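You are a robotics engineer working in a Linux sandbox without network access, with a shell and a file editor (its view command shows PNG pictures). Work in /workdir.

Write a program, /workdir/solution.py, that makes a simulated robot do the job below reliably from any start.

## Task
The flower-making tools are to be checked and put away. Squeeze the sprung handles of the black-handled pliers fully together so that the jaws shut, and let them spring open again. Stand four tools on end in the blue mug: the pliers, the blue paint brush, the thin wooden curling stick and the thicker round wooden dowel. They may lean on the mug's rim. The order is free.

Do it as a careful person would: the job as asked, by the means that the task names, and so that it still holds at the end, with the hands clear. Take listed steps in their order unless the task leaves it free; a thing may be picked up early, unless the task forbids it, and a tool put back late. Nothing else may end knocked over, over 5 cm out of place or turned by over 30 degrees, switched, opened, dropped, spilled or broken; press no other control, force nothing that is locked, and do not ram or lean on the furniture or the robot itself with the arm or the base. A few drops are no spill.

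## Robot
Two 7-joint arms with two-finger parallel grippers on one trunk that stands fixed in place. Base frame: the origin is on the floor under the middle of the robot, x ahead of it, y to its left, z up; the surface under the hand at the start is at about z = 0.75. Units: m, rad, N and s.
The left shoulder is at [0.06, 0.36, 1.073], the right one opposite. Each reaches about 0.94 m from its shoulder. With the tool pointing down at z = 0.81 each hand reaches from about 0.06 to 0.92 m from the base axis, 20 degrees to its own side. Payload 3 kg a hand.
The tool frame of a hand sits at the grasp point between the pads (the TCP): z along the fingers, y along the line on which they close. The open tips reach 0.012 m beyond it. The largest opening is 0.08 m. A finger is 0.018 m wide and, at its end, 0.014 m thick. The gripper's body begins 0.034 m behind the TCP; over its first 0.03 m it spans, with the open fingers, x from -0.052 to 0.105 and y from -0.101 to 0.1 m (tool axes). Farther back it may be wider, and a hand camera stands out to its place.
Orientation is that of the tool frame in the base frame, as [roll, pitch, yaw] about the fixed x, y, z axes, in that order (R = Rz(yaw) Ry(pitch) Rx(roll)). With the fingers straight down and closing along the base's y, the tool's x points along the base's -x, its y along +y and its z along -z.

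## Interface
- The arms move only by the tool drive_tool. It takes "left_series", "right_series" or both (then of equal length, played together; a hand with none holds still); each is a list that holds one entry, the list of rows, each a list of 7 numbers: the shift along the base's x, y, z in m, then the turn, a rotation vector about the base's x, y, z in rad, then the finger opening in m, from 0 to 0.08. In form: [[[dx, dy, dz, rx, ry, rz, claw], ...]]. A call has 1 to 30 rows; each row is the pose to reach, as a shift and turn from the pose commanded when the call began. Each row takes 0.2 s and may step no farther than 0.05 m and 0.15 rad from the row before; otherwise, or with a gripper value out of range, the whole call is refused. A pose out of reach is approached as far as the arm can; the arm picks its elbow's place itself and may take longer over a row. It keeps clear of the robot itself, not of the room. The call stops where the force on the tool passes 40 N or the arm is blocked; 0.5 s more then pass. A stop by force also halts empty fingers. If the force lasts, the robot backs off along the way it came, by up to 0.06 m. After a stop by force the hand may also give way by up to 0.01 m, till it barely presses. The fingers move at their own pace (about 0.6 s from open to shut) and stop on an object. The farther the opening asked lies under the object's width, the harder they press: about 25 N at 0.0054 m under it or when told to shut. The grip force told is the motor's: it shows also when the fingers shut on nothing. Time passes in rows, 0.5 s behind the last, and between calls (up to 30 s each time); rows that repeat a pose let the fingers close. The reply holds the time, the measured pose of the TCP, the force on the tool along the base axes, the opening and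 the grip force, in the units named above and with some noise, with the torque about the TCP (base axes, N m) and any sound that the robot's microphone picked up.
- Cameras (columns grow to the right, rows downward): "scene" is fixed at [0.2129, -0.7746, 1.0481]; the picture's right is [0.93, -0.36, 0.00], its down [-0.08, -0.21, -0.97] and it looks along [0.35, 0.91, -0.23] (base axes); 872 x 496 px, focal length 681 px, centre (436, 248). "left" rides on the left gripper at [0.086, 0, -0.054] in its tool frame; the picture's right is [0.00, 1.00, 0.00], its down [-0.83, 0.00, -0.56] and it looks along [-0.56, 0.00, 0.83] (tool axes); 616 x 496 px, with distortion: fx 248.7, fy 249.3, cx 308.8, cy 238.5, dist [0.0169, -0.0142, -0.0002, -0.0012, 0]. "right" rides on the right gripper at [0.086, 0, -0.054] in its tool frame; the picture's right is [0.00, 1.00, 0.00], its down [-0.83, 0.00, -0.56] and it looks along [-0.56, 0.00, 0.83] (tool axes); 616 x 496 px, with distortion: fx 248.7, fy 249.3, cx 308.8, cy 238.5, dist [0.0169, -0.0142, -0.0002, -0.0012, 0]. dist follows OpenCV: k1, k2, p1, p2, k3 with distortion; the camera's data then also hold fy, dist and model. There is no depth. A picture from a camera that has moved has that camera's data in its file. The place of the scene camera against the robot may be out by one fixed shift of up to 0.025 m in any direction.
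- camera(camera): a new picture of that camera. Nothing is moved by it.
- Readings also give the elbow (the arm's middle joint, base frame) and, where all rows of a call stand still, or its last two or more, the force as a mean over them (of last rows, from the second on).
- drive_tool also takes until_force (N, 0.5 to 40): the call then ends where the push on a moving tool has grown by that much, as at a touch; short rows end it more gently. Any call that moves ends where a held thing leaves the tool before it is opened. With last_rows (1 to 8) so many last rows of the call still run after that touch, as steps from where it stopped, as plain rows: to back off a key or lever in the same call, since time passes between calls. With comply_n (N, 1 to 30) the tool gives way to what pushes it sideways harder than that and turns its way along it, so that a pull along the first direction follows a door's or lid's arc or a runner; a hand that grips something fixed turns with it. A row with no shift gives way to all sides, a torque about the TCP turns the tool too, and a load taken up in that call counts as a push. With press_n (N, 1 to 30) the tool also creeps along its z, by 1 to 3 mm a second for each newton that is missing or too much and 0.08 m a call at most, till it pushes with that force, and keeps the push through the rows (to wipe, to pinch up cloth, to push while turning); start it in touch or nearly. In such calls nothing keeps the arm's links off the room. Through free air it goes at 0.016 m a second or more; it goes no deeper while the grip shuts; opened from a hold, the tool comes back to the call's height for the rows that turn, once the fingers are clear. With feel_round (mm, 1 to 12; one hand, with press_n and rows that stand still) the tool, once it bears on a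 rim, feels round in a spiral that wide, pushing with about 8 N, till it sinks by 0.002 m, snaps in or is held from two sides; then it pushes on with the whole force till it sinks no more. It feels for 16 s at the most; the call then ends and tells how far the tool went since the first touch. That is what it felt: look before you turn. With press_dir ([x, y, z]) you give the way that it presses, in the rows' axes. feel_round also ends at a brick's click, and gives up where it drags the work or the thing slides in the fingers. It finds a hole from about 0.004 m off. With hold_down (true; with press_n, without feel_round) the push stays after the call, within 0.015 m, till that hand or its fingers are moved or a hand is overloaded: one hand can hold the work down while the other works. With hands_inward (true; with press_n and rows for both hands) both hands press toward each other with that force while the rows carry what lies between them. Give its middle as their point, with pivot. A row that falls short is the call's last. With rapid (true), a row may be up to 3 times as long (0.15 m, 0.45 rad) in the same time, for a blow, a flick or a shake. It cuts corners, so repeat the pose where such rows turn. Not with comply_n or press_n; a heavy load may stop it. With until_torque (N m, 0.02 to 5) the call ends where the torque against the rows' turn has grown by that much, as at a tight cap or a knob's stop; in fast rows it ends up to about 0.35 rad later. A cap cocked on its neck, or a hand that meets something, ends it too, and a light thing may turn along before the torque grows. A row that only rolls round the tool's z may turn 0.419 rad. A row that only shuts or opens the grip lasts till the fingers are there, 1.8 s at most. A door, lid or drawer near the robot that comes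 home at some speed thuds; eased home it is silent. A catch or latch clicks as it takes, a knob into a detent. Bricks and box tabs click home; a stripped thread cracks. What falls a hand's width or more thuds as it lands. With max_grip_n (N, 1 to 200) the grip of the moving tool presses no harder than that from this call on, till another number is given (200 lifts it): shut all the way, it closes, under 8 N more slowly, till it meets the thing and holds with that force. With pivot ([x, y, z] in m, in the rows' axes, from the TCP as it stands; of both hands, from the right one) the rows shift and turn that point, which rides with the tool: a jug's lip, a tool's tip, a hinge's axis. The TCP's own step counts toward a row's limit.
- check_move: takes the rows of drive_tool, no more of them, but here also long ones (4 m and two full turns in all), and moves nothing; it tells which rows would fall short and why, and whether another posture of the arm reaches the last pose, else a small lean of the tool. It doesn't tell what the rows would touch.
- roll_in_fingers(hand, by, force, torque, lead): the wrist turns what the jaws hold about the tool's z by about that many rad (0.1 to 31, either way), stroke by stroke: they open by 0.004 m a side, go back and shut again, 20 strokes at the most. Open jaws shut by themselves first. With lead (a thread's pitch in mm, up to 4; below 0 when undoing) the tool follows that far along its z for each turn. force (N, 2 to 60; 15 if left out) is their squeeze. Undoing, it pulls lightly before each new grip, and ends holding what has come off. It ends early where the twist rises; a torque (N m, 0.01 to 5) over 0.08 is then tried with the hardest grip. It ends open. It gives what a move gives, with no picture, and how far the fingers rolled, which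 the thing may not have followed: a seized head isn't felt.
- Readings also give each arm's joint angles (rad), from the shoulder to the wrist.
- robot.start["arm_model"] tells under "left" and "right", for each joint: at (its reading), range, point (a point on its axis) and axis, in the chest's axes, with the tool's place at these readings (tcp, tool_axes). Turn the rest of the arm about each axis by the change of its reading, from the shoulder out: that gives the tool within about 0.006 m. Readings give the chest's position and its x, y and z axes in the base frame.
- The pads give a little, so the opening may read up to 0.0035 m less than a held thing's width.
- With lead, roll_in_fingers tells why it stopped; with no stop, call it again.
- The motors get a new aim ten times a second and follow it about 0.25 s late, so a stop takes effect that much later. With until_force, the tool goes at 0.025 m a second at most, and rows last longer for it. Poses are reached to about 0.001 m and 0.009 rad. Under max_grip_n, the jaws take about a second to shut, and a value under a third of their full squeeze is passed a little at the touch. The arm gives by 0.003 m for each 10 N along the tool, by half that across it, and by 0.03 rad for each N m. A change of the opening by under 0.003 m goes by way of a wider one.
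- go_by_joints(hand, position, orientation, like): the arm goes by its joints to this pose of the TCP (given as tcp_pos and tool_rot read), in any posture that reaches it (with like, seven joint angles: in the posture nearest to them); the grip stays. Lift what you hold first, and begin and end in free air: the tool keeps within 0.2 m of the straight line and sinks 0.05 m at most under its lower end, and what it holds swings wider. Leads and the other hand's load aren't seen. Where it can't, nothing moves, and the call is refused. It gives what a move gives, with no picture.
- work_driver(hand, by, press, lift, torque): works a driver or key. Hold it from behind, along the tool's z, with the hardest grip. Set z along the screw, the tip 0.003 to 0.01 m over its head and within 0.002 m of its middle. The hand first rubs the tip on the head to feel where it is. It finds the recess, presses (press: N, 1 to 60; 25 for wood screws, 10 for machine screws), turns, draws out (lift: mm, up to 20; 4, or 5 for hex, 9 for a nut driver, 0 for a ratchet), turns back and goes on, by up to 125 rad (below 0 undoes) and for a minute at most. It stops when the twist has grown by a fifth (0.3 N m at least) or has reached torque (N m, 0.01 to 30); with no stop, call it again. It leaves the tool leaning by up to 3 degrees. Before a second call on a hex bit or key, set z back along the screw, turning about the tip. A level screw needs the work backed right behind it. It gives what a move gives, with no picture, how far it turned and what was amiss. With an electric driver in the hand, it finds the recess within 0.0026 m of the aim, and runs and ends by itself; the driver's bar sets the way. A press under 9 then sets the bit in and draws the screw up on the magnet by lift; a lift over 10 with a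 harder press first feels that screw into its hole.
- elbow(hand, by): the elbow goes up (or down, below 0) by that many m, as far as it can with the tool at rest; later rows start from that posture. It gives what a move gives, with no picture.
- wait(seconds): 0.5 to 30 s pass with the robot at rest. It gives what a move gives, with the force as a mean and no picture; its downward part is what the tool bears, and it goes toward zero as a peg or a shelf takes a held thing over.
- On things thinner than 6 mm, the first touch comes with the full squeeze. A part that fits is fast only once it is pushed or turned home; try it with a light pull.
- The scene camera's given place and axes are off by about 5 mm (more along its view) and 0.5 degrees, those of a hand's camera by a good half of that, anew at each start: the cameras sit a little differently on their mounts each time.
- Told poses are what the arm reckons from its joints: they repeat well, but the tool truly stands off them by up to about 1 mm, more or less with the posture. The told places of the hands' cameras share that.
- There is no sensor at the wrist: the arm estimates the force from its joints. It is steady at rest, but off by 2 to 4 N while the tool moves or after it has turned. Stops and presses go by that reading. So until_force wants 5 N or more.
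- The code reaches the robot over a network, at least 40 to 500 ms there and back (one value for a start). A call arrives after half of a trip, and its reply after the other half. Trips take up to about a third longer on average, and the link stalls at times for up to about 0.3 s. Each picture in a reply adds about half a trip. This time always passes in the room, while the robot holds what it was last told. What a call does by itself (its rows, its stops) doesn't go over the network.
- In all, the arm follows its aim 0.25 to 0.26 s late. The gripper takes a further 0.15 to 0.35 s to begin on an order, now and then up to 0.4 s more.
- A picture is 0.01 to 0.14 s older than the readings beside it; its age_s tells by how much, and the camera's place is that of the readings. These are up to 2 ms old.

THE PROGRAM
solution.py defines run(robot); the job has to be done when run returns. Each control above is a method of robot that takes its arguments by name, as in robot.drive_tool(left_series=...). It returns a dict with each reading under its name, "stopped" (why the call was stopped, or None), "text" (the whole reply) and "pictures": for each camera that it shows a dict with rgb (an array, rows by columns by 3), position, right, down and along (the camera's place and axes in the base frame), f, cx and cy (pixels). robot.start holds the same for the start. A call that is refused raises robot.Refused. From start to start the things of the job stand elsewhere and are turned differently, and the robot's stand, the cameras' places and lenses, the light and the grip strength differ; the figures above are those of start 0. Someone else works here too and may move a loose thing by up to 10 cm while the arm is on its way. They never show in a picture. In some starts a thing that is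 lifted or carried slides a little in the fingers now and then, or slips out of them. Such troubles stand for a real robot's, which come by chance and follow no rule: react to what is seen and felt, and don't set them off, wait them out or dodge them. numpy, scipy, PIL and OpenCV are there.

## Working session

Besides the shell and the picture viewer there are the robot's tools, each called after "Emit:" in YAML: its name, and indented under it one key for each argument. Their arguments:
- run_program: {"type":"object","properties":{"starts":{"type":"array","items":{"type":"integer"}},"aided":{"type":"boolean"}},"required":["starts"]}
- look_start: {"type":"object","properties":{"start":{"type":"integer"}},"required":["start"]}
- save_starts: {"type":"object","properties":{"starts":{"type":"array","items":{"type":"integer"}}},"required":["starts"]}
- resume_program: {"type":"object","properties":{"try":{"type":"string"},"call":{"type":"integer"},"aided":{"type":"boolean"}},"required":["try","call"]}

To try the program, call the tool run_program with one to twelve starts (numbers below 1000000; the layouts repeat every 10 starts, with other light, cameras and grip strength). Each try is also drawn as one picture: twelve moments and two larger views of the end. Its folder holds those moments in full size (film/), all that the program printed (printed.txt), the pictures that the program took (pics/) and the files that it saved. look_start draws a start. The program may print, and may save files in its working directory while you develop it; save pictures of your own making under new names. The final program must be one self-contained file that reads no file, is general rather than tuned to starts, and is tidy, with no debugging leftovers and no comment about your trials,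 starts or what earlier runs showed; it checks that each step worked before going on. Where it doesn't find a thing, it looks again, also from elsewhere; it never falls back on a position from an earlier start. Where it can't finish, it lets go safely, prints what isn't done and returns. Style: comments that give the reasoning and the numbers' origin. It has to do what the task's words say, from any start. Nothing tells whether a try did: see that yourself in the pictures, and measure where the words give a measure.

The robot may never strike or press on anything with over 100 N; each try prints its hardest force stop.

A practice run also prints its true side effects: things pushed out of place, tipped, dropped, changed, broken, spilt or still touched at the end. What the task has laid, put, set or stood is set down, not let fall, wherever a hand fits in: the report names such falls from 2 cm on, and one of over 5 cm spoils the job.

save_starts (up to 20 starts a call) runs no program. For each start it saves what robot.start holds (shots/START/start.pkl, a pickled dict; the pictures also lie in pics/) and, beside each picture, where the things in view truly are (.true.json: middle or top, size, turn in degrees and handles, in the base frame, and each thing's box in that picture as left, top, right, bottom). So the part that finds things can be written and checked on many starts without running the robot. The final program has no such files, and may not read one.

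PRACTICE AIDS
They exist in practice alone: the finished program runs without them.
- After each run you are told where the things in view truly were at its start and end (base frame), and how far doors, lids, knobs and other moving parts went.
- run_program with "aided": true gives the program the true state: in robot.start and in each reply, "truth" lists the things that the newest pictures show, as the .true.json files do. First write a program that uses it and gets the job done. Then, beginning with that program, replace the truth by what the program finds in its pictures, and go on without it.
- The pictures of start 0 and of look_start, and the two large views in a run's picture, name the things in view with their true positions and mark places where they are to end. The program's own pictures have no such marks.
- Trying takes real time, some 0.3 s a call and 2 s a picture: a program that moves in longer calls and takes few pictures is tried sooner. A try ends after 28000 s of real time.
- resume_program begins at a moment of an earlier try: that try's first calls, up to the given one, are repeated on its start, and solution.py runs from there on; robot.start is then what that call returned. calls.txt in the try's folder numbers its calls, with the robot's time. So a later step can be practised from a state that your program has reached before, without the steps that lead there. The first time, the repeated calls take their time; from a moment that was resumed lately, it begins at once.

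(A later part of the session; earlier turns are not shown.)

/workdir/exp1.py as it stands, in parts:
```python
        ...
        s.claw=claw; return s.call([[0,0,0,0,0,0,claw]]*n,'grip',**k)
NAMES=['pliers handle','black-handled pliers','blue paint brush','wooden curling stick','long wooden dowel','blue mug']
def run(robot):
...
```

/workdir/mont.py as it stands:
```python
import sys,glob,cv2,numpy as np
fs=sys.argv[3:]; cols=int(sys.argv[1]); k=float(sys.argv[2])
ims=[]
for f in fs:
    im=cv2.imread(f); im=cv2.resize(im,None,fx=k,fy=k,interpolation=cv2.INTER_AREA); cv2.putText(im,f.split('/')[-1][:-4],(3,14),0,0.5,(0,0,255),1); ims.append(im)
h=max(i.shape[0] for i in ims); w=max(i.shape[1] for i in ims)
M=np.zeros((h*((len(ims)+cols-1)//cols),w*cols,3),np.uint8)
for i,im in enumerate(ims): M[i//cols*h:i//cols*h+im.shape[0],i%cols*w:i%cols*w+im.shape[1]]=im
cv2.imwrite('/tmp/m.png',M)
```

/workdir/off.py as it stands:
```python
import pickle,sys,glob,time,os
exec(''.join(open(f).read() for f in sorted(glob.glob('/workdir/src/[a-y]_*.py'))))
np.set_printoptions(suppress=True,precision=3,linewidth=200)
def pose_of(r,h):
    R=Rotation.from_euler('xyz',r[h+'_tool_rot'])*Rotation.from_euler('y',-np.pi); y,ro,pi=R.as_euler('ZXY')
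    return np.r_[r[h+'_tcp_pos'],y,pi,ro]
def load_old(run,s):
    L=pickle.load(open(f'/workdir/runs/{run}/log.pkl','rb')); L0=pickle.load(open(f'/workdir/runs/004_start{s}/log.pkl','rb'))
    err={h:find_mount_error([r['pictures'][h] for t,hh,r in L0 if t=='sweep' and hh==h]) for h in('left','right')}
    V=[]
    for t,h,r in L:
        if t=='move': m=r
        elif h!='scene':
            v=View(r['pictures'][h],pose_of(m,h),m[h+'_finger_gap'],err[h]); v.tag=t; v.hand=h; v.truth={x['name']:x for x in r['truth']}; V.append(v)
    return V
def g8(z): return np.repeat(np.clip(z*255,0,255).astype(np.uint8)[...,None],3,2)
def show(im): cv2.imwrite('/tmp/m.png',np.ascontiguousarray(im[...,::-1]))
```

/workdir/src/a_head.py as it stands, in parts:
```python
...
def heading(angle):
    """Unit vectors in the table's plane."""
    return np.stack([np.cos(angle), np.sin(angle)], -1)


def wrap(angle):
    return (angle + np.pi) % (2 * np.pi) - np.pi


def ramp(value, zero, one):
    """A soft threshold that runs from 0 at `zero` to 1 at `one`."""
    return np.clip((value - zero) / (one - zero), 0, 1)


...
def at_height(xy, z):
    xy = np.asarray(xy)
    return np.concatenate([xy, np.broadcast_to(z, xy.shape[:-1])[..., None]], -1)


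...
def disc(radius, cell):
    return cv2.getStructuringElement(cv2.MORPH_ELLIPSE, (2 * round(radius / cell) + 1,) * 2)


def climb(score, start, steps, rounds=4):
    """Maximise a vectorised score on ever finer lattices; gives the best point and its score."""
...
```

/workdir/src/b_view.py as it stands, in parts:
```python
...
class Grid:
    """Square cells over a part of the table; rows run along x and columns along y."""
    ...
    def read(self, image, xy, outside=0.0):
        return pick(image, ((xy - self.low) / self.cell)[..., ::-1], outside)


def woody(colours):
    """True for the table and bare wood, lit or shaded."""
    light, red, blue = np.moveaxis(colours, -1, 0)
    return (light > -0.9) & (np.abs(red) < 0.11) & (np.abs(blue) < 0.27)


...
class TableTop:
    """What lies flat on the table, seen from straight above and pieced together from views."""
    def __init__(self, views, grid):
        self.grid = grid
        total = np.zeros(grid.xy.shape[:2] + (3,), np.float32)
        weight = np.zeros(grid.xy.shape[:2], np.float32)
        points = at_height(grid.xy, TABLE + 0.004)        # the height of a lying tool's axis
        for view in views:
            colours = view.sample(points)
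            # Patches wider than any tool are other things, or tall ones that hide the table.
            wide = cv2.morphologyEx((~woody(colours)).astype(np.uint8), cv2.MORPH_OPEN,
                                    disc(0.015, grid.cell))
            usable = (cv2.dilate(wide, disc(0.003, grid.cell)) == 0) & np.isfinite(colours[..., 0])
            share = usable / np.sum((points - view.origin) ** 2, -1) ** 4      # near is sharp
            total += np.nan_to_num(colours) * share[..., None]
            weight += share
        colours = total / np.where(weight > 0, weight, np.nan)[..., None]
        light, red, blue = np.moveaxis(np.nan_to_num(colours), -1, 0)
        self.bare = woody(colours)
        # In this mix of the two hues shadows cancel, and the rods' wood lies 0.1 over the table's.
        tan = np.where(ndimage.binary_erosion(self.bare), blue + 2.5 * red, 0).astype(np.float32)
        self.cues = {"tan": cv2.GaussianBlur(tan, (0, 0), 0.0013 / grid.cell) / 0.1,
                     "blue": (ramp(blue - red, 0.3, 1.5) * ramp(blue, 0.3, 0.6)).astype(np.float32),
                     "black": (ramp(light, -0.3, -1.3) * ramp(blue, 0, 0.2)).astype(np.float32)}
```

View /tmp/m.png

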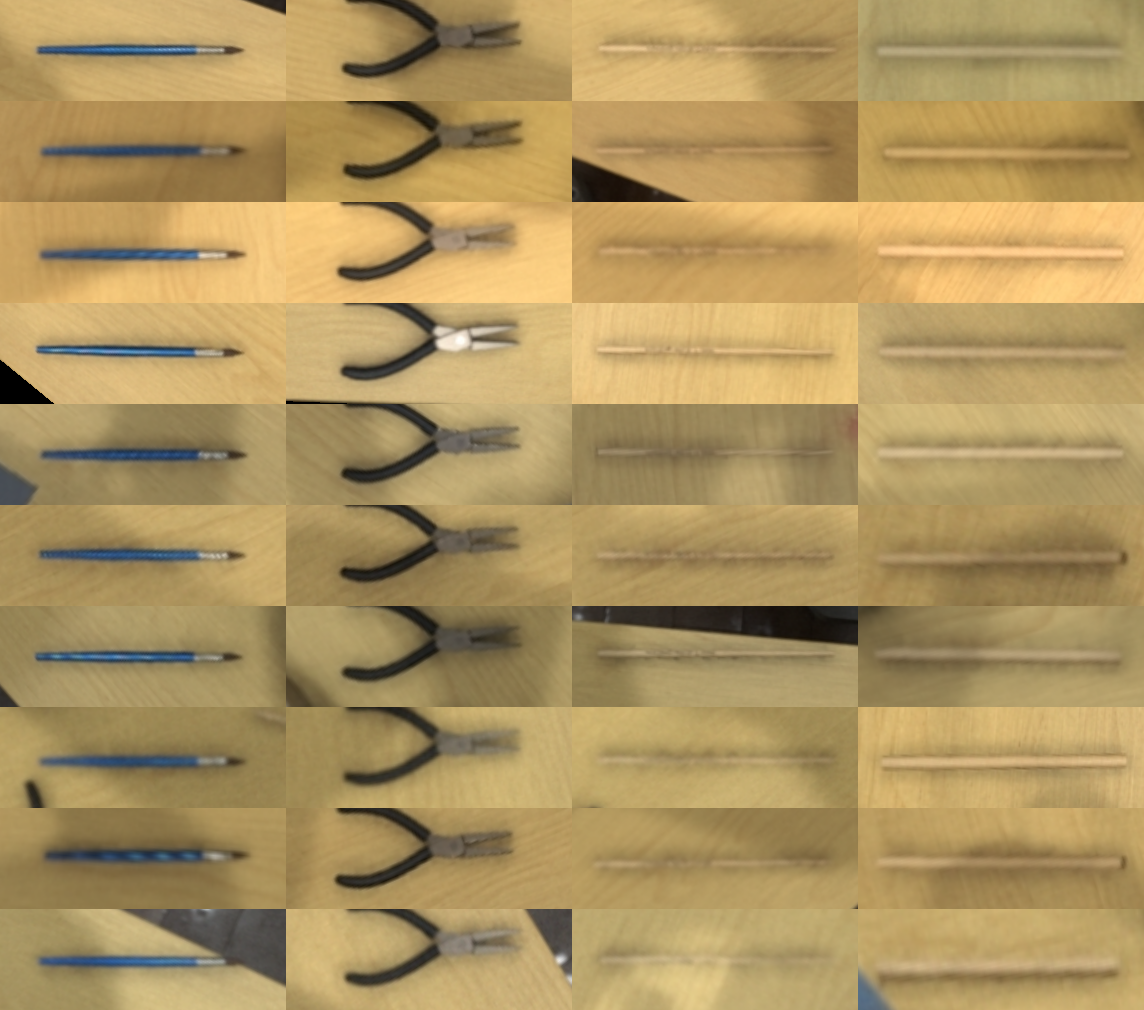

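```bash
cd /workdir && python3 - <<'E'
s=open('src/b_view.py').read()
s=s.replace('''        self.cues = {"tan": cv2.GaussianBlur(tan, (0, 0), 0.0013 / grid.cell) / 0.1,
                     "blue": (ramp(blue - red, 0.3, 1.5) * ramp(blue, 0.3, 0.6)).astype(np.float32),
                     "black": (ramp(light, -0.3, -1.3) * ramp(blue, 0, 0.2)).astype(np.float32)}
''','''        self.cues = {"tan": cv2.GaussianBlur(tan, (0, 0), 0.0013 / grid.cell) / 0.1,
                     "blue": ramp(blue - red, 0.3, 1.5) * ramp(blue, 0.3, 0.6),
                     "black": ramp(light, -0.3, -1.3) * ramp(blue, 0, 0.2),
                     "steel": ramp(blue, 0.05, 0.3)}
''')
open('src/b_view.py','w').write(s)
E
cat > src/c_tools.py <<'E'

# ------------------------------------------------------------------------ the tools, lying flat

@dataclass(frozen=True, eq=False)
class Tool:
    """A kind of tool. Its own x runs from its middle to its foot, the end that goes down."""
    name: str
    length: float
    width: float            # across the fingers, as it lies
    gap: tuple              # what the fingers read when they hold it
    marks: tuple            # (cue, points, reach of the flanks, weight): the lines that it shows
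    enough: float           # the least score of these marks that counts as a find


def line(start, end, count):
    return np.column_stack([np.linspace(start, end, count), np.zeros(count)])


def both_sides(x, y):
    return np.column_stack([np.tile(x, 2), np.r_[y, np.negative(y)]])


# The middle lines of the pliers' handles, sprung open and squeezed shut.
HANDLE_X = np.array([-0.0595, -0.0515, -0.0415, -0.0315, -0.0215, -0.0115])
HANDLES_OPEN = both_sides(HANDLE_X, [0.025, 0.0265, 0.026, 0.023, 0.019, 0.013])
HANDLES_SHUT = both_sides(HANDLE_X, [0.0153, 0.0175, 0.0183, 0.017, 0.0145, 0.0105])

# A negative weight marks where the line must have ended: longer things are not the tool.
PLIERS = Tool("pliers", 0.127, 0.062, (0.034, 0.05),
              (("black", HANDLES_OPEN, 0.011, 0.8), ("steel", line(0.014, 0.026, 3), 0.02, 0.2)),
              0.55)
BRUSH = Tool("paint brush", 0.145, 0.008, (0.003, 0.011),
             (("blue", line(-0.037, 0.069, 14), 0.008, 0.8),
              ("steel", line(-0.058, -0.046, 3), 0.008, 0.2),
              ("blue", np.r_[line(-0.056, -0.046, 2), line(0.078, 0.088, 2)], 0.008, -0.5)), 0.5)
ROD = Tool("wooden rod", 0.167, 0.01, (0.003, 0.012),
           (("tan", line(-0.08, 0.08, 21), 0.008, 1.0),
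            ("tan", np.r_[line(-0.098, -0.088, 2), line(0.088, 0.098, 2)], 0.008, -0.3)), 0.3)


def on_table(place, points):
    """Where a lying tool's own points are; `place` is its middle and heading, or rows of them."""
    place = np.asarray(place)[..., None, :]
    return (place[..., :2] + points[:, :1] * heading(place[..., 2])
            + points[:, 1:] * heading(place[..., 2] + np.pi / 2))


def mark_score(table, marks, places):
    """How much each mark stands out from both its flanks, as a weighted mean from about 0 to 1."""
    score = 0
    for cue, points, flank, weight in marks:
        left, middle, right = (table.grid.read(table.cues[cue], on_table(places, points + [0, y]))
                               for y in (-flank, 0, flank))
        score += weight * np.clip(middle - np.maximum(left, right), -0.3 * (weight > 0), 1).mean(-1)
    return score


def find_lying(table, tool, most=1):
    """Up to `most` (place, score) of such tools on the table, the best first."""
    grid, cue = table.grid, table.cues[tool.marks[0][0]]
    stride = max(1, round(0.004 / grid.cell))             # half a tool's thickness
    thin = cv2.morphologyEx(cue, cv2.MORPH_TOPHAT, disc(0.013, grid.cell))
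    cells = grid.xy[::stride, ::stride][thin[::stride, ::stride] > 0.3].astype(np.float32)
    if not len(cells):
        return []
    angles = np.arange(0, 360, 3) * DEG
    scores = np.array([mark_score(table, tool.marks, at_height(cells, angle)) for angle in angles])
    starts, scores = at_height(cells, angles[scores.argmax(0)]), scores.max(0)
    finds = []
    for _ in range(most + 2):
        start = starts[scores.argmax()]
        place, score = max((climb(lambda places: mark_score(table, tool.marks, places),
                                  start + [0, 0, turn], (0.003, 0.003, 2 * DEG))
                            for turn in (0, np.pi)), key=lambda find: find[1])
        if score > tool.enough and all(away_from(tool, other, place[:2]) > 0.006
                                       for other, _ in finds):
            finds.append((place, score))
        scores[away_from(tool, start, cells) < 0.008] = -1
    return sorted(finds, key=lambda find: -find[1])[:most]


def away_from(tool, place, xy):
    """Distance of points from a lying tool's middle line."""
    offset = xy - place[:2]
    along = np.clip(offset @ heading(place[2]), -tool.length / 2, tool.length / 2)
    return np.linalg.norm(offset - along[..., None] * heading(place[2]), axis=-1)

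E
cat >> off.py <<'E'
def true_place(T,n):
    t=T[n]
    if 'pliers' in n:
        a=(t['yaw']-3)*DEG; return np.r_[np.array(T['pliers handle']['pivot'][:2])-0.0215*heading(a),a]
    return np.r_[t['centre'][:2],(t['yaw']+180)*DEG]
def place_err(p,q,sym=False):
    d=p[:2]-q[:2]; a=wrap(p[2]-q[2])
    if sym: a=wrap(2*a)/2
    return np.round([d@heading(q[2])*1e3,d@heading(q[2]+np.pi/2)*1e3,a/DEG],1)
E
cat > /tmp/t2.py <<'E'
exec(open('/workdir/off.py').read())
import dataclasses
for s in range(10):
    V=[v for v in load_old(f'004_start{s}',s) if v.tag=='sweep']
    T={}
    for v in V: T.update(v.truth)
    t0=time.time(); tab=TableTop(V,Grid(MAP_LOW,MAP_HIGH,CELL))
    for tool,names in((PLIERS,['black-handled pliers']),(BRUSH,['blue paint brush']),(ROD,['wooden curling stick','long wooden dowel'])):
        F=find_lying(tab,dataclasses.replace(tool,enough=-1),len(names)+1); out=[]
        for p,sc in F:
            n=min(names,key=lambda n:np.linalg.norm(true_place(T,n)[:2]-p[:2])); q=true_place(T,n)
            out.append(f'{sc:.2f} '+(f'{n[-5:]} {place_err(p,q,tool is ROD)}' if np.linalg.norm(q[:2]-p[:2])<0.03 else f'FALSE {p[:2]}'))
        print(s,' | '.join(out),f'{time.time()-t0:.1f}')
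E
python3 /tmp/t2.py
```

```text
0 0.95 liers [ 6.6 -1.2  5.5] | 0.67 FALSE [ 0.943 -0.003] 1.0
0 0.88 brush [3.4 0.2 0. ] | 0.25 FALSE [ 0.971 -0.004] 1.1
0 0.82 dowel [ 1.5 -0.5  0.2] | 0.75 stick [-1.4  0.5  0. ] | 0.50 FALSE [0.777 0.052] 3.5
1 0.84 liers [ 7.5 -4.6  1.2] | 0.58 FALSE [ 0.945 -0.006] 1.0
1 0.80 brush [ 0.5  0.4 -0. ] 1.1
1 0.87 dowel [-2.8 -1.9  0.3] | 0.77 stick [-0.3  1.6 -0.2] | 0.66 FALSE [0.402 0.452] 3.4
2 0.89 liers [ 4.5 -0.7  5.7] | 0.63 FALSE [ 0.943 -0.004] 0.8
2 0.82 brush [ 1.7 -1.6  0. ] | 0.16 FALSE [ 0.704 -0.255] 0.9
2 0.96 FALSE [0.4   0.375] | 0.73 dowel [2.3 1.1 0.5] | 0.71 stick [-1.1  1.4  0.5] 3.2
3 0.97 liers [ 3.8 -5.8  3. ] | 0.42 FALSE [ 0.691 -0.136] 0.9
3 0.88 brush [3.2 1.4 1. ] | 0.21 FALSE [ 0.928 -0.055] 1.1
3 0.81 dowel [0.2 0.5 0.3] | 0.76 stick [2.  2.  0.2] | 0.52 FALSE [0.728 0.001] 3.9
4 0.95 liers [ 5.4 -3.6  3. ] | 0.66 FALSE [ 0.942 -0.005] 1.0
4 0.79 brush [ 0.7 -0.4  0.2] | 0.27 FALSE [ 0.968 -0.009] 1.2
4 0.83 dowel [0.1 1.4 0. ] | 0.68 stick [10.3  2.5  0. ] | 0.50 FALSE [0.4   0.584] 3.1
5 0.91 liers [ 4.6 -4.5  2.5] | 0.39 FALSE [ 0.755 -0.034] 0.7
5 0.82 brush [1.2 0.1 0.2] | 0.14 FALSE [ 0.427 -0.185] 0.8
5 0.75 stick [ 0.5 -0.7 -0.2] | 0.63 dowel [ 1.3 -2.9 -1. ] | 0.47 FALSE [0.777 0.1  ] 3.7
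6 0.94 liers [ 8.1 -3.1  4.2] | 0.40 FALSE [ 0.734 -0.038] 0.9
6 0.81 brush [3.7 0.5 0.8] | 0.21 FALSE [0.872 0.021] 1.1
6 0.78 dowel [1.6 0.1 0.8] | 0.70 stick [-1.   1.8  0. ] | 0.57 FALSE [1.052 0.138] 3.4
7 0.88 liers [ 7.5 -3.1  2.5] | 0.45 FALSE [0.583 0.178] 0.9
7 0.73 brush [ 2.6 -2.7 -0.2] | 0.22 FALSE [0.92  0.051] 1.0
7 0.88 dowel [-1.3 -2.7 -0.3] | 0.76 stick [ 1.6 -2.8 -0.3] | 0.52 FALSE [0.724 0.1  ] 3.9
8 0.92 liers [2.1 0.9 5.7] | 0.58 FALSE [ 0.991 -0.061] 0.8
8 0.71 brush [-1.1  1.4  0. ] 0.9
8 0.73 stick [ 2.3 -3.6 -1. ] | 0.70 dowel [-3.8 -3.3  0.2] | 0.48 FALSE [ 0.844 -0.018] 2.9
9 0.90 liers [ 7.4 -3.   2.7] | 0.70 FALSE [ 0.998 -0.001] 1.0
9 0.76 brush [ 3.6 -1.2  0. ] | 0.25 FALSE [ 1.024 -0.004] 1.2
9 0.63 FALSE [0.45  0.662] | 0.60 stick [4.  0.1 0. ] | 0.57 dowel [ 5.6 -6.3 -0.8] 3.4
```

```bash
cd /workdir && cat > /tmp/t3.py <<'E'
exec(open('/workdir/off.py').read())
rows=[]
for s in (2,9):
    V=[v for v in load_old(f'004_start{s}',s) if v.tag=='sweep']
    tab=TableTop(V,Grid(MAP_LOW,MAP_HIGH,CELL))
    im=g8(tab.cues['tan']*0.4+0.4); im[~tab.bare]=(60,0,60)
    rows.append(im)
show(cv2.resize(np.vstack(rows),None,fx=1.4,fy=1.4))
E
python3 /tmp/t3.py
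```

```text
(no output)
```

View /tmp/m.png

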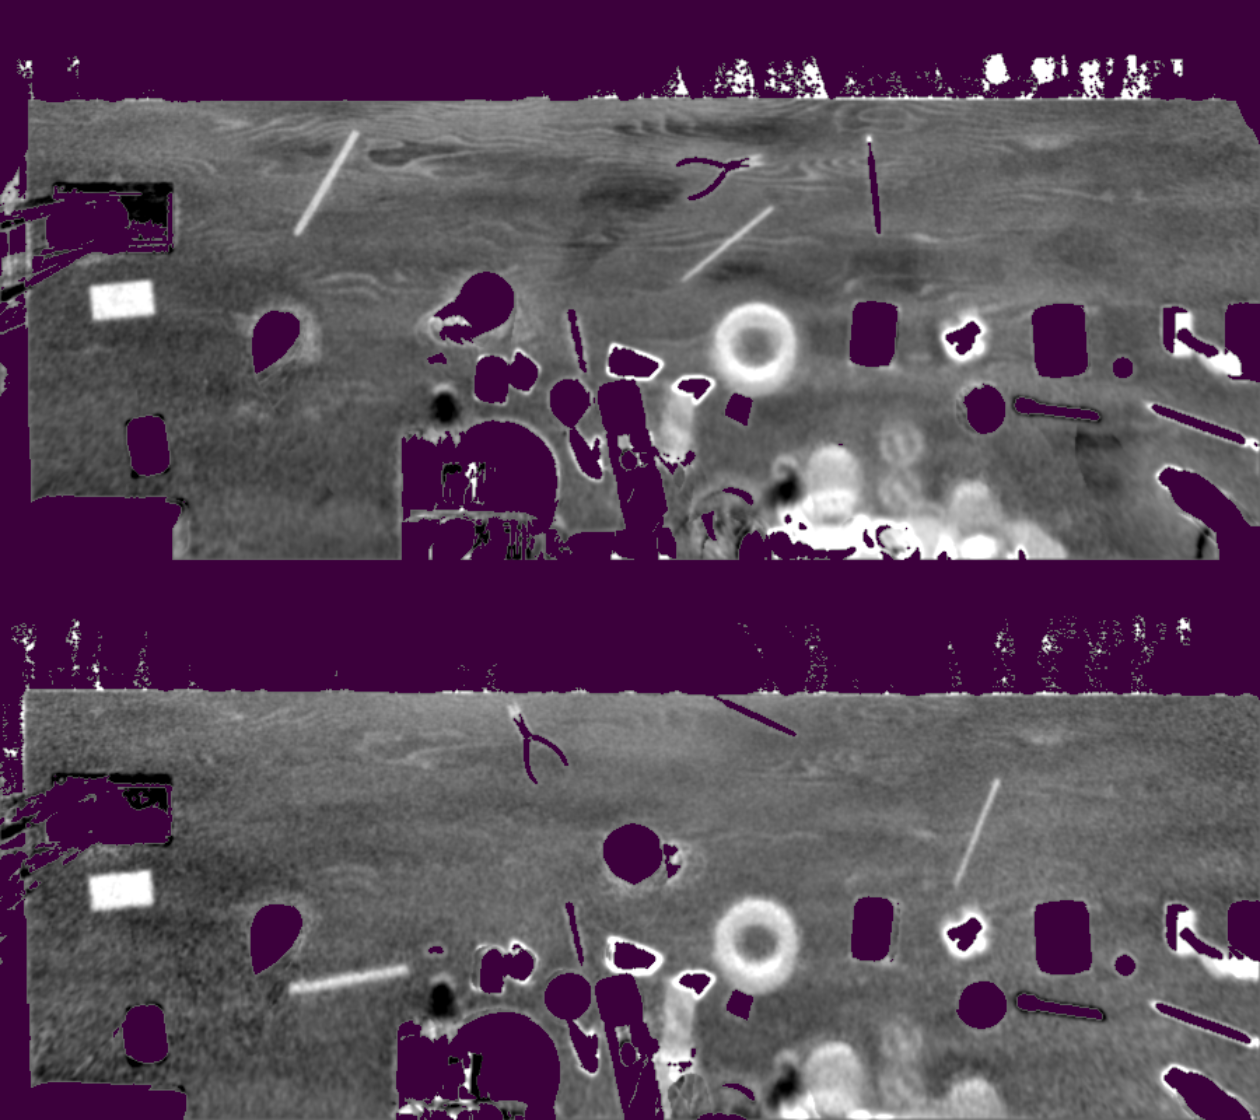

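```bash
cd /workdir && python3 - <<'E'
s=open('src/b_view.py').read()
old=s[s.index("        # In this mix of the two hues"):]
new='''        # In this mix of the two hues shadows cancel, and the rods' wood lies 0.1 over the table's.
        plain = ndimage.binary_erosion(self.bare)
        tan = cv2.GaussianBlur(plain * (blue + 2.5 * red), (0, 0), 0.0013 / grid.cell) / 0.1
        self.cues = {"tan": np.minimum(tan, 1.5),
                     "blue": ramp(blue - red, 0.3, 1.5) * ramp(blue, 0.3, 0.6),
                     "black": ramp(light, -0.3, -1.3) * ramp(blue, 0, 0.2),
                     "steel": ramp(blue, 0.05, 0.3)}
        # A line counts only with table on both sides; the fringes of other things have none.
        self.flanks = {name: np.where(plain, cue, cue.max()) for name, cue in self.cues.items()}

'''
s=s.replace(old,new)
open('src/b_view.py','w').write(s)
s=open('src/c_tools.py').read()
s=s.replace('''        left, middle, right = (table.grid.read(table.cues[cue], on_table(places, points + [0, y]))
                               for y in (-flank, 0, flank))
''','''        middle = table.grid.read(table.cues[cue], on_table(places, points))
        left, right = (table.grid.read(table.flanks[cue], on_table(places, points + [0, y]))
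                       for y in (-flank, flank))
''').replace("np.clip(middle - np.maximum(left, right), -0.3 * (weight > 0), 1)","np.clip(middle - np.maximum(left, right), 0, 1)")
s=s.replace('line(-0.037, 0.069, 14), 0.008','line(-0.037, 0.069, 14), 0.011').replace('line(-0.058, -0.046, 3), 0.008','line(-0.058, -0.046, 3), 0.011').replace('line(0.078, 0.088, 2)], 0.008','line(0.078, 0.088, 2)], 0.011').replace('HANDLES_OPEN, 0.011','HANDLES_OPEN, 0.012')
open('src/c_tools.py','w').write(s)
E
python3 /tmp/t2.py
```

```text
0 0.95 liers [ 6.6 -1.2  5.5] | 0.62 liers [ 5.9 -8.8 -5.5] 0.9
0 0.88 brush [3.4 0.2 0. ] | 0.17 FALSE [ 0.943 -0.015] 1.0
0 0.82 dowel [ 1.5 -0.5  0.2] | 0.75 stick [-1.4  0.5  0. ] | 0.30 FALSE [ 0.496 -0.306] 2.7
1 0.84 liers [ 7.5 -4.6  1.2] | 0.35 FALSE [ 0.76  -0.081] 0.7
1 0.80 brush [ 0.5  0.4 -0. ] 0.8
1 0.87 dowel [-2.8 -1.9  0.3] | 0.77 stick [-0.3  1.6 -0.2] | 0.29 FALSE [ 0.692 -0.473] 2.9
2 0.89 liers [ 4.5 -0.7  5.7] | 0.36 FALSE [ 0.733 -0.07 ] 0.8
2 0.82 brush [ 1.7 -1.6  0. ] | 0.15 FALSE [ 0.743 -0.241] 0.9
2 0.73 dowel [2.3 1.1 0.5] | 0.71 stick [-1.1  1.4  0.5] | 0.20 FALSE [0.532 0.235] 2.7
3 0.97 liers [ 4.2 -5.4  3.7] | 0.44 FALSE [ 0.378 -0.143] 0.7
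3 0.88 brush [3.2 1.4 1. ] | 0.20 FALSE [ 0.718 -0.374] 0.8
3 0.81 dowel [0.2 0.5 0.3] | 0.76 stick [2.  2.  0.2] | 0.26 FALSE [0.978 0.066] 2.8
4 0.95 liers [ 5.4 -3.6  3. ] | 0.40 FALSE [ 0.751 -0.067] 0.9
4 0.79 brush [ 0.7 -0.4  0.2] | 0.15 FALSE [ 0.942 -0.018] 1.1
4 0.83 dowel [0.1 1.4 0. ] | 0.68 stick [10.3  2.5  0. ] | 0.22 FALSE [0.713 0.5  ] 3.2
5 0.91 liers [ 4.6 -4.5  2.5] | 0.72 liers [ 2.3  2.8 12.5] 0.7
5 0.82 brush [1.2 0.1 0.2] | 0.10 FALSE [ 0.426 -0.18 ] 0.8
5 0.75 stick [ 0.5 -0.7 -0.2] | 0.63 dowel [ 1.3 -2.9 -1. ] | 0.17 FALSE [ 0.512 -0.676] 3.4
6 0.94 liers [ 8.1 -3.1  4.2] | 0.43 FALSE [0.658 0.23 ] 0.9
6 0.81 brush [3.7 0.5 0.8] | 0.01 FALSE [0.974 0.049] 1.0
6 0.78 dowel [1.6 0.1 0.8] | 0.60 stick [28.7  1.9  1. ] | 0.35 FALSE [1.052 0.148] 2.6
7 0.88 liers [ 7.5 -3.1  2.5] | 0.49 FALSE [0.579 0.174] 0.8
7 0.73 brush [ 2.6 -2.7 -0.2] | 0.05 FALSE [ 0.457 -0.248] 0.9
7 0.88 dowel [-1.3 -2.7 -0.3] | 0.76 stick [ 1.6 -2.8 -0.3] | 0.40 FALSE [ 0.552 -0.62 ] 3.3
8 0.92 liers [2.4 0.4 5. ] | 0.43 FALSE [ 0.598 -0.234] 0.6
8 0.71 brush [-1.3  1.8  0. ] 0.7
8 0.73 stick [ 2.3 -3.6 -1. ] | 0.70 dowel [-3.8 -3.3  0.2] | 0.29 FALSE [1.056 0.838] 2.3
9 0.90 liers [ 7.4 -3.   2.7] | 0.42 FALSE [ 0.559 -0.091] 0.9
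9 0.62 brush [  18.5   -1.2 -179.5] | 0.09 FALSE [ 1.042 -0.199] 1.0
9 0.60 stick [4.  0.1 0. ] | 0.57 dowel [ 5.6 -6.3 -0.8] | 0.41 FALSE [1.052 0.372] 2.9
```

```bash
cd /workdir && python3 - <<'E'
s=open('src/b_view.py').read()
old=s[s.index("        # A line counts only"):]
s=s.replace(old,"\n")
s=s.replace("self.bare = woody(colours)\n","self.bare = ndimage.binary_erosion(woody(colours)).astype(np.float32)\n").replace("        plain = ndimage.binary_erosion(self.bare)\n","").replace("plain * (blue + 2.5 * red), (0, 0), 0.0013 / grid.cell) / 0.1","self.bare * (blue + 2.5 * red), (0, 0), 0.0013 / grid.cell)").replace("np.minimum(tan, 1.5)","tan / 0.1")
open('src/b_view.py','w').write(s)
s=open('src/c_tools.py').read()
old=s[s.index("def mark_score"):s.index("def find_lying")]
new='''def mark_score(table, marks, places):
    """How much each mark stands out from both its flanks, as a weighted mean from about 0 to 1."""
    def read(image, points, aside):
        return table.grid.read(image, on_table(places, points + [0, aside]))

    score = 0
    for cue, points, flank, weight in marks:
        left, middle, right = (read(table.cues[cue], points, y) for y in (-flank, 0, flank))
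        score += weight * np.clip(middle - np.maximum(left, right), 0, 1).mean(-1)
    # Most of a tool has table on both sides; the fringe of an edge or another thing has not.
    _, points, flank, _ = marks[0]
    alone = (read(table.bare, points, -flank) * read(table.bare, points, flank)).mean(-1)
    return score * ramp(alone, 0.2, 0.55)


'''
s=s.replace(old,new).replace('line(-0.058, -0.046, 3), 0.011','line(-0.058, -0.046, 3), 0.008')
open('src/c_tools.py','w').write(s)
E
python3 /tmp/t2.py
```

```text
0 0.95 liers [ 6.6 -1.2  5.5] | 0.65 liers [ 6.7 -9.  -5.5] 0.9
0 0.88 brush [3.4 0.2 0. ] | 0.08 FALSE [ 0.965 -0.015] 1.1
0 0.82 dowel [ 1.5 -0.5  0.2] | 0.75 stick [-1.4  0.5  0. ] | 0.39 FALSE [0.76  0.011] 4.0
1 0.84 liers [ 7.5 -4.6  1.2] | 0.35 FALSE [ 0.76  -0.081] 0.9
1 0.80 brush [ 0.5  0.4 -0. ] 1.0
1 0.87 dowel [-2.8 -1.9  0.3] | 0.77 stick [-0.3  1.6 -0.2] | 0.41 FALSE [1.024 0.286] 4.5
2 0.89 liers [ 4.5 -0.7  5.7] | 0.36 FALSE [ 0.733 -0.07 ] 1.0
2 0.82 brush [ 1.7 -1.6  0. ] | 0.16 FALSE [ 0.701 -0.256] 1.1
2 0.73 dowel [2.3 1.1 0.5] | 0.71 stick [-1.1  1.4  0.5] | 0.40 FALSE [0.768 0.033] 4.3
3 0.97 liers [ 4.2 -5.4  3.7] | 0.45 FALSE [ 0.377 -0.146] 0.9
3 0.88 brush [3.2 1.4 1. ] | 0.17 FALSE [ 0.723 -0.375] 1.1
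3 0.81 dowel [0.2 0.5 0.3] | 0.76 stick [2.  2.  0.2] | 0.40 FALSE [ 0.748 -0.063] 4.4
4 0.95 liers [ 5.4 -3.6  3. ] | 0.40 FALSE [ 0.751 -0.067] 1.3
4 0.79 brush [ 0.7 -0.4  0.2] | 0.13 FALSE [ 0.956 -0.022] 1.4
4 0.83 dowel [0.1 1.4 0. ] | 0.68 stick [10.3  2.5  0. ] | 0.42 FALSE [0.712 0.5  ] 4.2
5 0.91 liers [ 4.6 -4.5  2.5] | 0.73 liers [ 3.5  2.7 12.5] 0.9
5 0.82 brush [1.2 0.1 0.2] | 0.09 FALSE [ 0.428 -0.156] 1.1
5 0.75 stick [ 0.5 -0.7 -0.2] | 0.63 dowel [ 1.3 -2.9 -1. ] | 0.41 FALSE [0.797 0.135] 5.3
6 0.94 liers [ 8.1 -3.1  4.2] | 0.42 FALSE [ 0.734 -0.038] 1.0
6 0.81 brush [3.7 0.5 0.8] | 0.04 FALSE [0.984 0.045] 1.2
6 0.78 dowel [1.6 0.1 0.8] | 0.70 stick [-1.   1.8  0. ] | 0.41 FALSE [0.999 0.418] 4.2
7 0.88 liers [ 7.5 -3.1  2.5] | 0.51 FALSE [0.583 0.178] 1.1
7 0.73 brush [ 2.6 -2.7 -0.2] | 0.10 FALSE [ 0.456 -0.266] 1.2
7 0.88 dowel [-1.3 -2.7 -0.3] | 0.76 stick [ 1.6 -2.8 -0.3] | 0.41 FALSE [0.744 0.138] 6.2
8 0.92 liers [2.1 0.9 5.7] | 0.44 FALSE [ 0.598 -0.233] 1.0
8 0.71 brush [-1.1  1.4  0. ] 1.2
8 0.73 stick [ 2.3 -3.6 -1. ] | 0.70 dowel [-3.8 -3.3  0.2] | 0.42 FALSE [1.047 0.272] 4.6
9 0.90 liers [ 7.4 -3.   2.7] | 0.50 liers [ 6.2  6.3 15.5] 1.4
9 0.76 brush [ 3.6 -1.2  0. ] | 0.08 FALSE [0.666 0.053] 1.5
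9 0.60 stick [4.  0.1 0. ] | 0.57 dowel [ 5.6 -6.3 -0.8] | 0.44 FALSE [0.816 0.022] 5.5
```

```bash
cd /workdir && python3 - <<'E'
s=open('src/b_view.py').read()
old=s[s.index("        # In this mix of the two hues"):]
new='''        # In the "tan" mix of the two hues shadows cancel, and the rods' wood stands out from the
        # table's. Blurring each cue by a quarter of its thing's width puts a peak on the middle.
        cues = {"tan": (self.bare * (blue + 2.5 * red) / 0.08, 0.0013),
                "blue": (ramp(blue - red, 0.3, 1.5) * ramp(blue, 0.3, 0.6), 0.0015),
                "black": (ramp(light, -0.3, -1.3) * ramp(blue, 0, 0.2), 0.002),
                "steel": (ramp(blue, 0.05, 0.3), 0.003)}
        self.cues = {name: cv2.GaussianBlur(cue, (0, 0), blur / grid.cell)
                     for name, (cue, blur) in cues.items()}

'''
s=s.replace(old,new)
open('src/b_view.py','w').write(s)
s=open('src/c_tools.py').read()
s=s.replace('''        score += weight * np.clip(middle - np.maximum(left, right), 0, 1).mean(-1)
''','''        ridge = np.tanh(1.5 * (middle - np.maximum(left, right)))
        score += weight * (ridge if weight > 0 else np.maximum(ridge, 0)).mean(-1)
''').replace('line(0.014, 0.026, 3), 0.02','line(0.004, 0.026, 4), 0.018')
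s=s.replace("thin[::stride, ::stride] > 0.3","thin[::stride, ::stride] > 0.45")
open('src/c_tools.py','w').write(s)
E
python3 /tmp/t2.py
```

```text
0 0.82 liers [ 8.1 -1.8  5. ] | 0.37 FALSE [ 0.729 -0.087] 0.9
0 0.74 brush [ 3.   0.1 -0.2] | 0.08 FALSE [ 0.63  -0.155] 1.0
0 0.89 dowel [ 1.5 -0.5  0.2] | 0.86 stick [-2.3  0.6  0.5] | 0.31 FALSE [ 0.627 -0.693] 3.2
1 0.71 liers [ 8.6 -3.4  3.5] | 0.34 FALSE [ 0.734 -0.086] 0.6
1 0.71 brush [ 0.2  0.3 -0. ] 0.7
1 0.89 stick [-0.1  1.6 -0.2] | 0.89 dowel [-3.  -2.3  0.3] | 0.31 FALSE [0.702 0.521] 2.9
2 0.79 liers [ 4.7 -1.8  5. ] | 0.34 FALSE [ 0.73  -0.087] 0.7
2 0.70 brush [ 1.7 -1.6  0. ] | 0.10 FALSE [ 0.73  -0.238] 0.8
2 0.86 stick [-1.1  1.4  0.5] | 0.83 dowel [4.5 1.1 0.3] | 0.30 FALSE [0.425 0.296] 3.7
3 0.85 liers [ 4.1 -3.7  4.8] | 0.36 FALSE [ 0.689 -0.136] 0.7
3 0.74 brush [2.4 1.3 1. ] | 0.16 FALSE [ 0.723 -0.374] 0.9
3 0.88 stick [2.  2.4 0.3] | 0.87 dowel [-0.8  0.4  0.3] | 0.36 FALSE [ 0.581 -0.798] 3.5
4 0.83 liers [ 6.3 -2.1  4.5] | 0.38 FALSE [ 0.729 -0.087] 0.8
4 0.69 brush [ 0.7 -0.4  0.3] 1.0
4 0.87 dowel [ 1.9  1.4 -0.8] | 0.82 stick [10.3  2.5  0. ] | 0.39 FALSE [0.719 0.5  ] 3.2
5 0.82 liers [ 4.9 -2.6  4. ] | 0.36 FALSE [ 0.764 -0.031] 0.9
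5 0.71 brush [0.3 0.1 0.5] | 0.10 FALSE [ 0.433 -0.148] 1.1
5 0.87 stick [ 0.5 -0.7 -0.3] | 0.79 dowel [ 2.2 -2.9 -0.3] | 0.31 FALSE [0.793 0.036] 4.0
6 0.82 liers [ 7.7 -2.9  4.5] | 0.37 FALSE [ 0.733 -0.037] 0.9
6 0.71 brush [3.4 0.3 0.8] 1.1
6 0.85 stick [-0.4  1.8  0.5] | 0.84 dowel [1.6 0.1 0.7] | 0.33 FALSE [ 0.604 -0.634] 4.0
7 0.78 liers [ 7.8 -1.6  3.8] | 0.35 FALSE [ 0.677 -0.04 ] 0.8
7 0.66 brush [ 2.4 -2.7 -0.2] | 0.09 FALSE [ 0.457 -0.256] 1.0
7 0.90 dowel [-0.9 -2.7  0. ] | 0.88 stick [ 1.6 -2.8 -0.3] | 0.39 FALSE [ 0.552 -0.62 ] 4.5
8 0.81 liers [ 2.9 -0.6  4. ] | 0.35 FALSE [ 0.788 -0.139] 0.7
8 0.66 brush [-1.1  1.4  0.2] 0.8
8 0.86 stick [ 3.6 -3.3 -1.2] | 0.81 dowel [-1.  -3.3  0.5] | 0.29 FALSE [0.784 0.708] 2.6
9 0.80 liers [ 7.4 -2.6  3.5] | 0.33 FALSE [ 0.804 -0.083] 1.0
9 0.68 brush [ 3.6 -1.2  0. ] | 0.00 FALSE [ 1.055 -0.196] 1.1
9 0.80 stick [-2.4 -0.   0. ] | 0.74 dowel [ 7.1 -6.6 -1.3] | 0.37 FALSE [ 0.585 -0.663] 3.9
```

```bash
cd /workdir && sed -i 's/a=(t\[.yaw.\]-3)\*DEG; return np.r_\[np.array(T\[.pliers handle.\]\[.pivot.\]\[:2\])-0.0215\*heading(a),a\]/a=(t["yaw"]+1.2)*DEG; return np.r_[np.array(T["pliers handle"]["pivot"][:2])-0.0185*heading(a),a]/' off.py && python3 - <<'E'
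s=open('/workdir/src/c_tools.py').read()
s=s.replace("              0.55)","              0.52)").replace("0.011, -0.5)), 0.5)","0.011, -0.5)), 0.4)").replace("-0.3)), 0.3)","-0.3)), 0.53)")
open('/workdir/src/c_tools.py','w').write(s)
E
python3 mont.py 4 0.55 $(ls runs/003_start0/pics/*_left.png runs/003_start0/pics/*_right.png | sort | sed -n '3p;9p;10p;11p;13p;14p;15p;17p;18p;19p;22p;25p;26p;27p;30p;34p;35p;38p')
```

```text
(no output)
```

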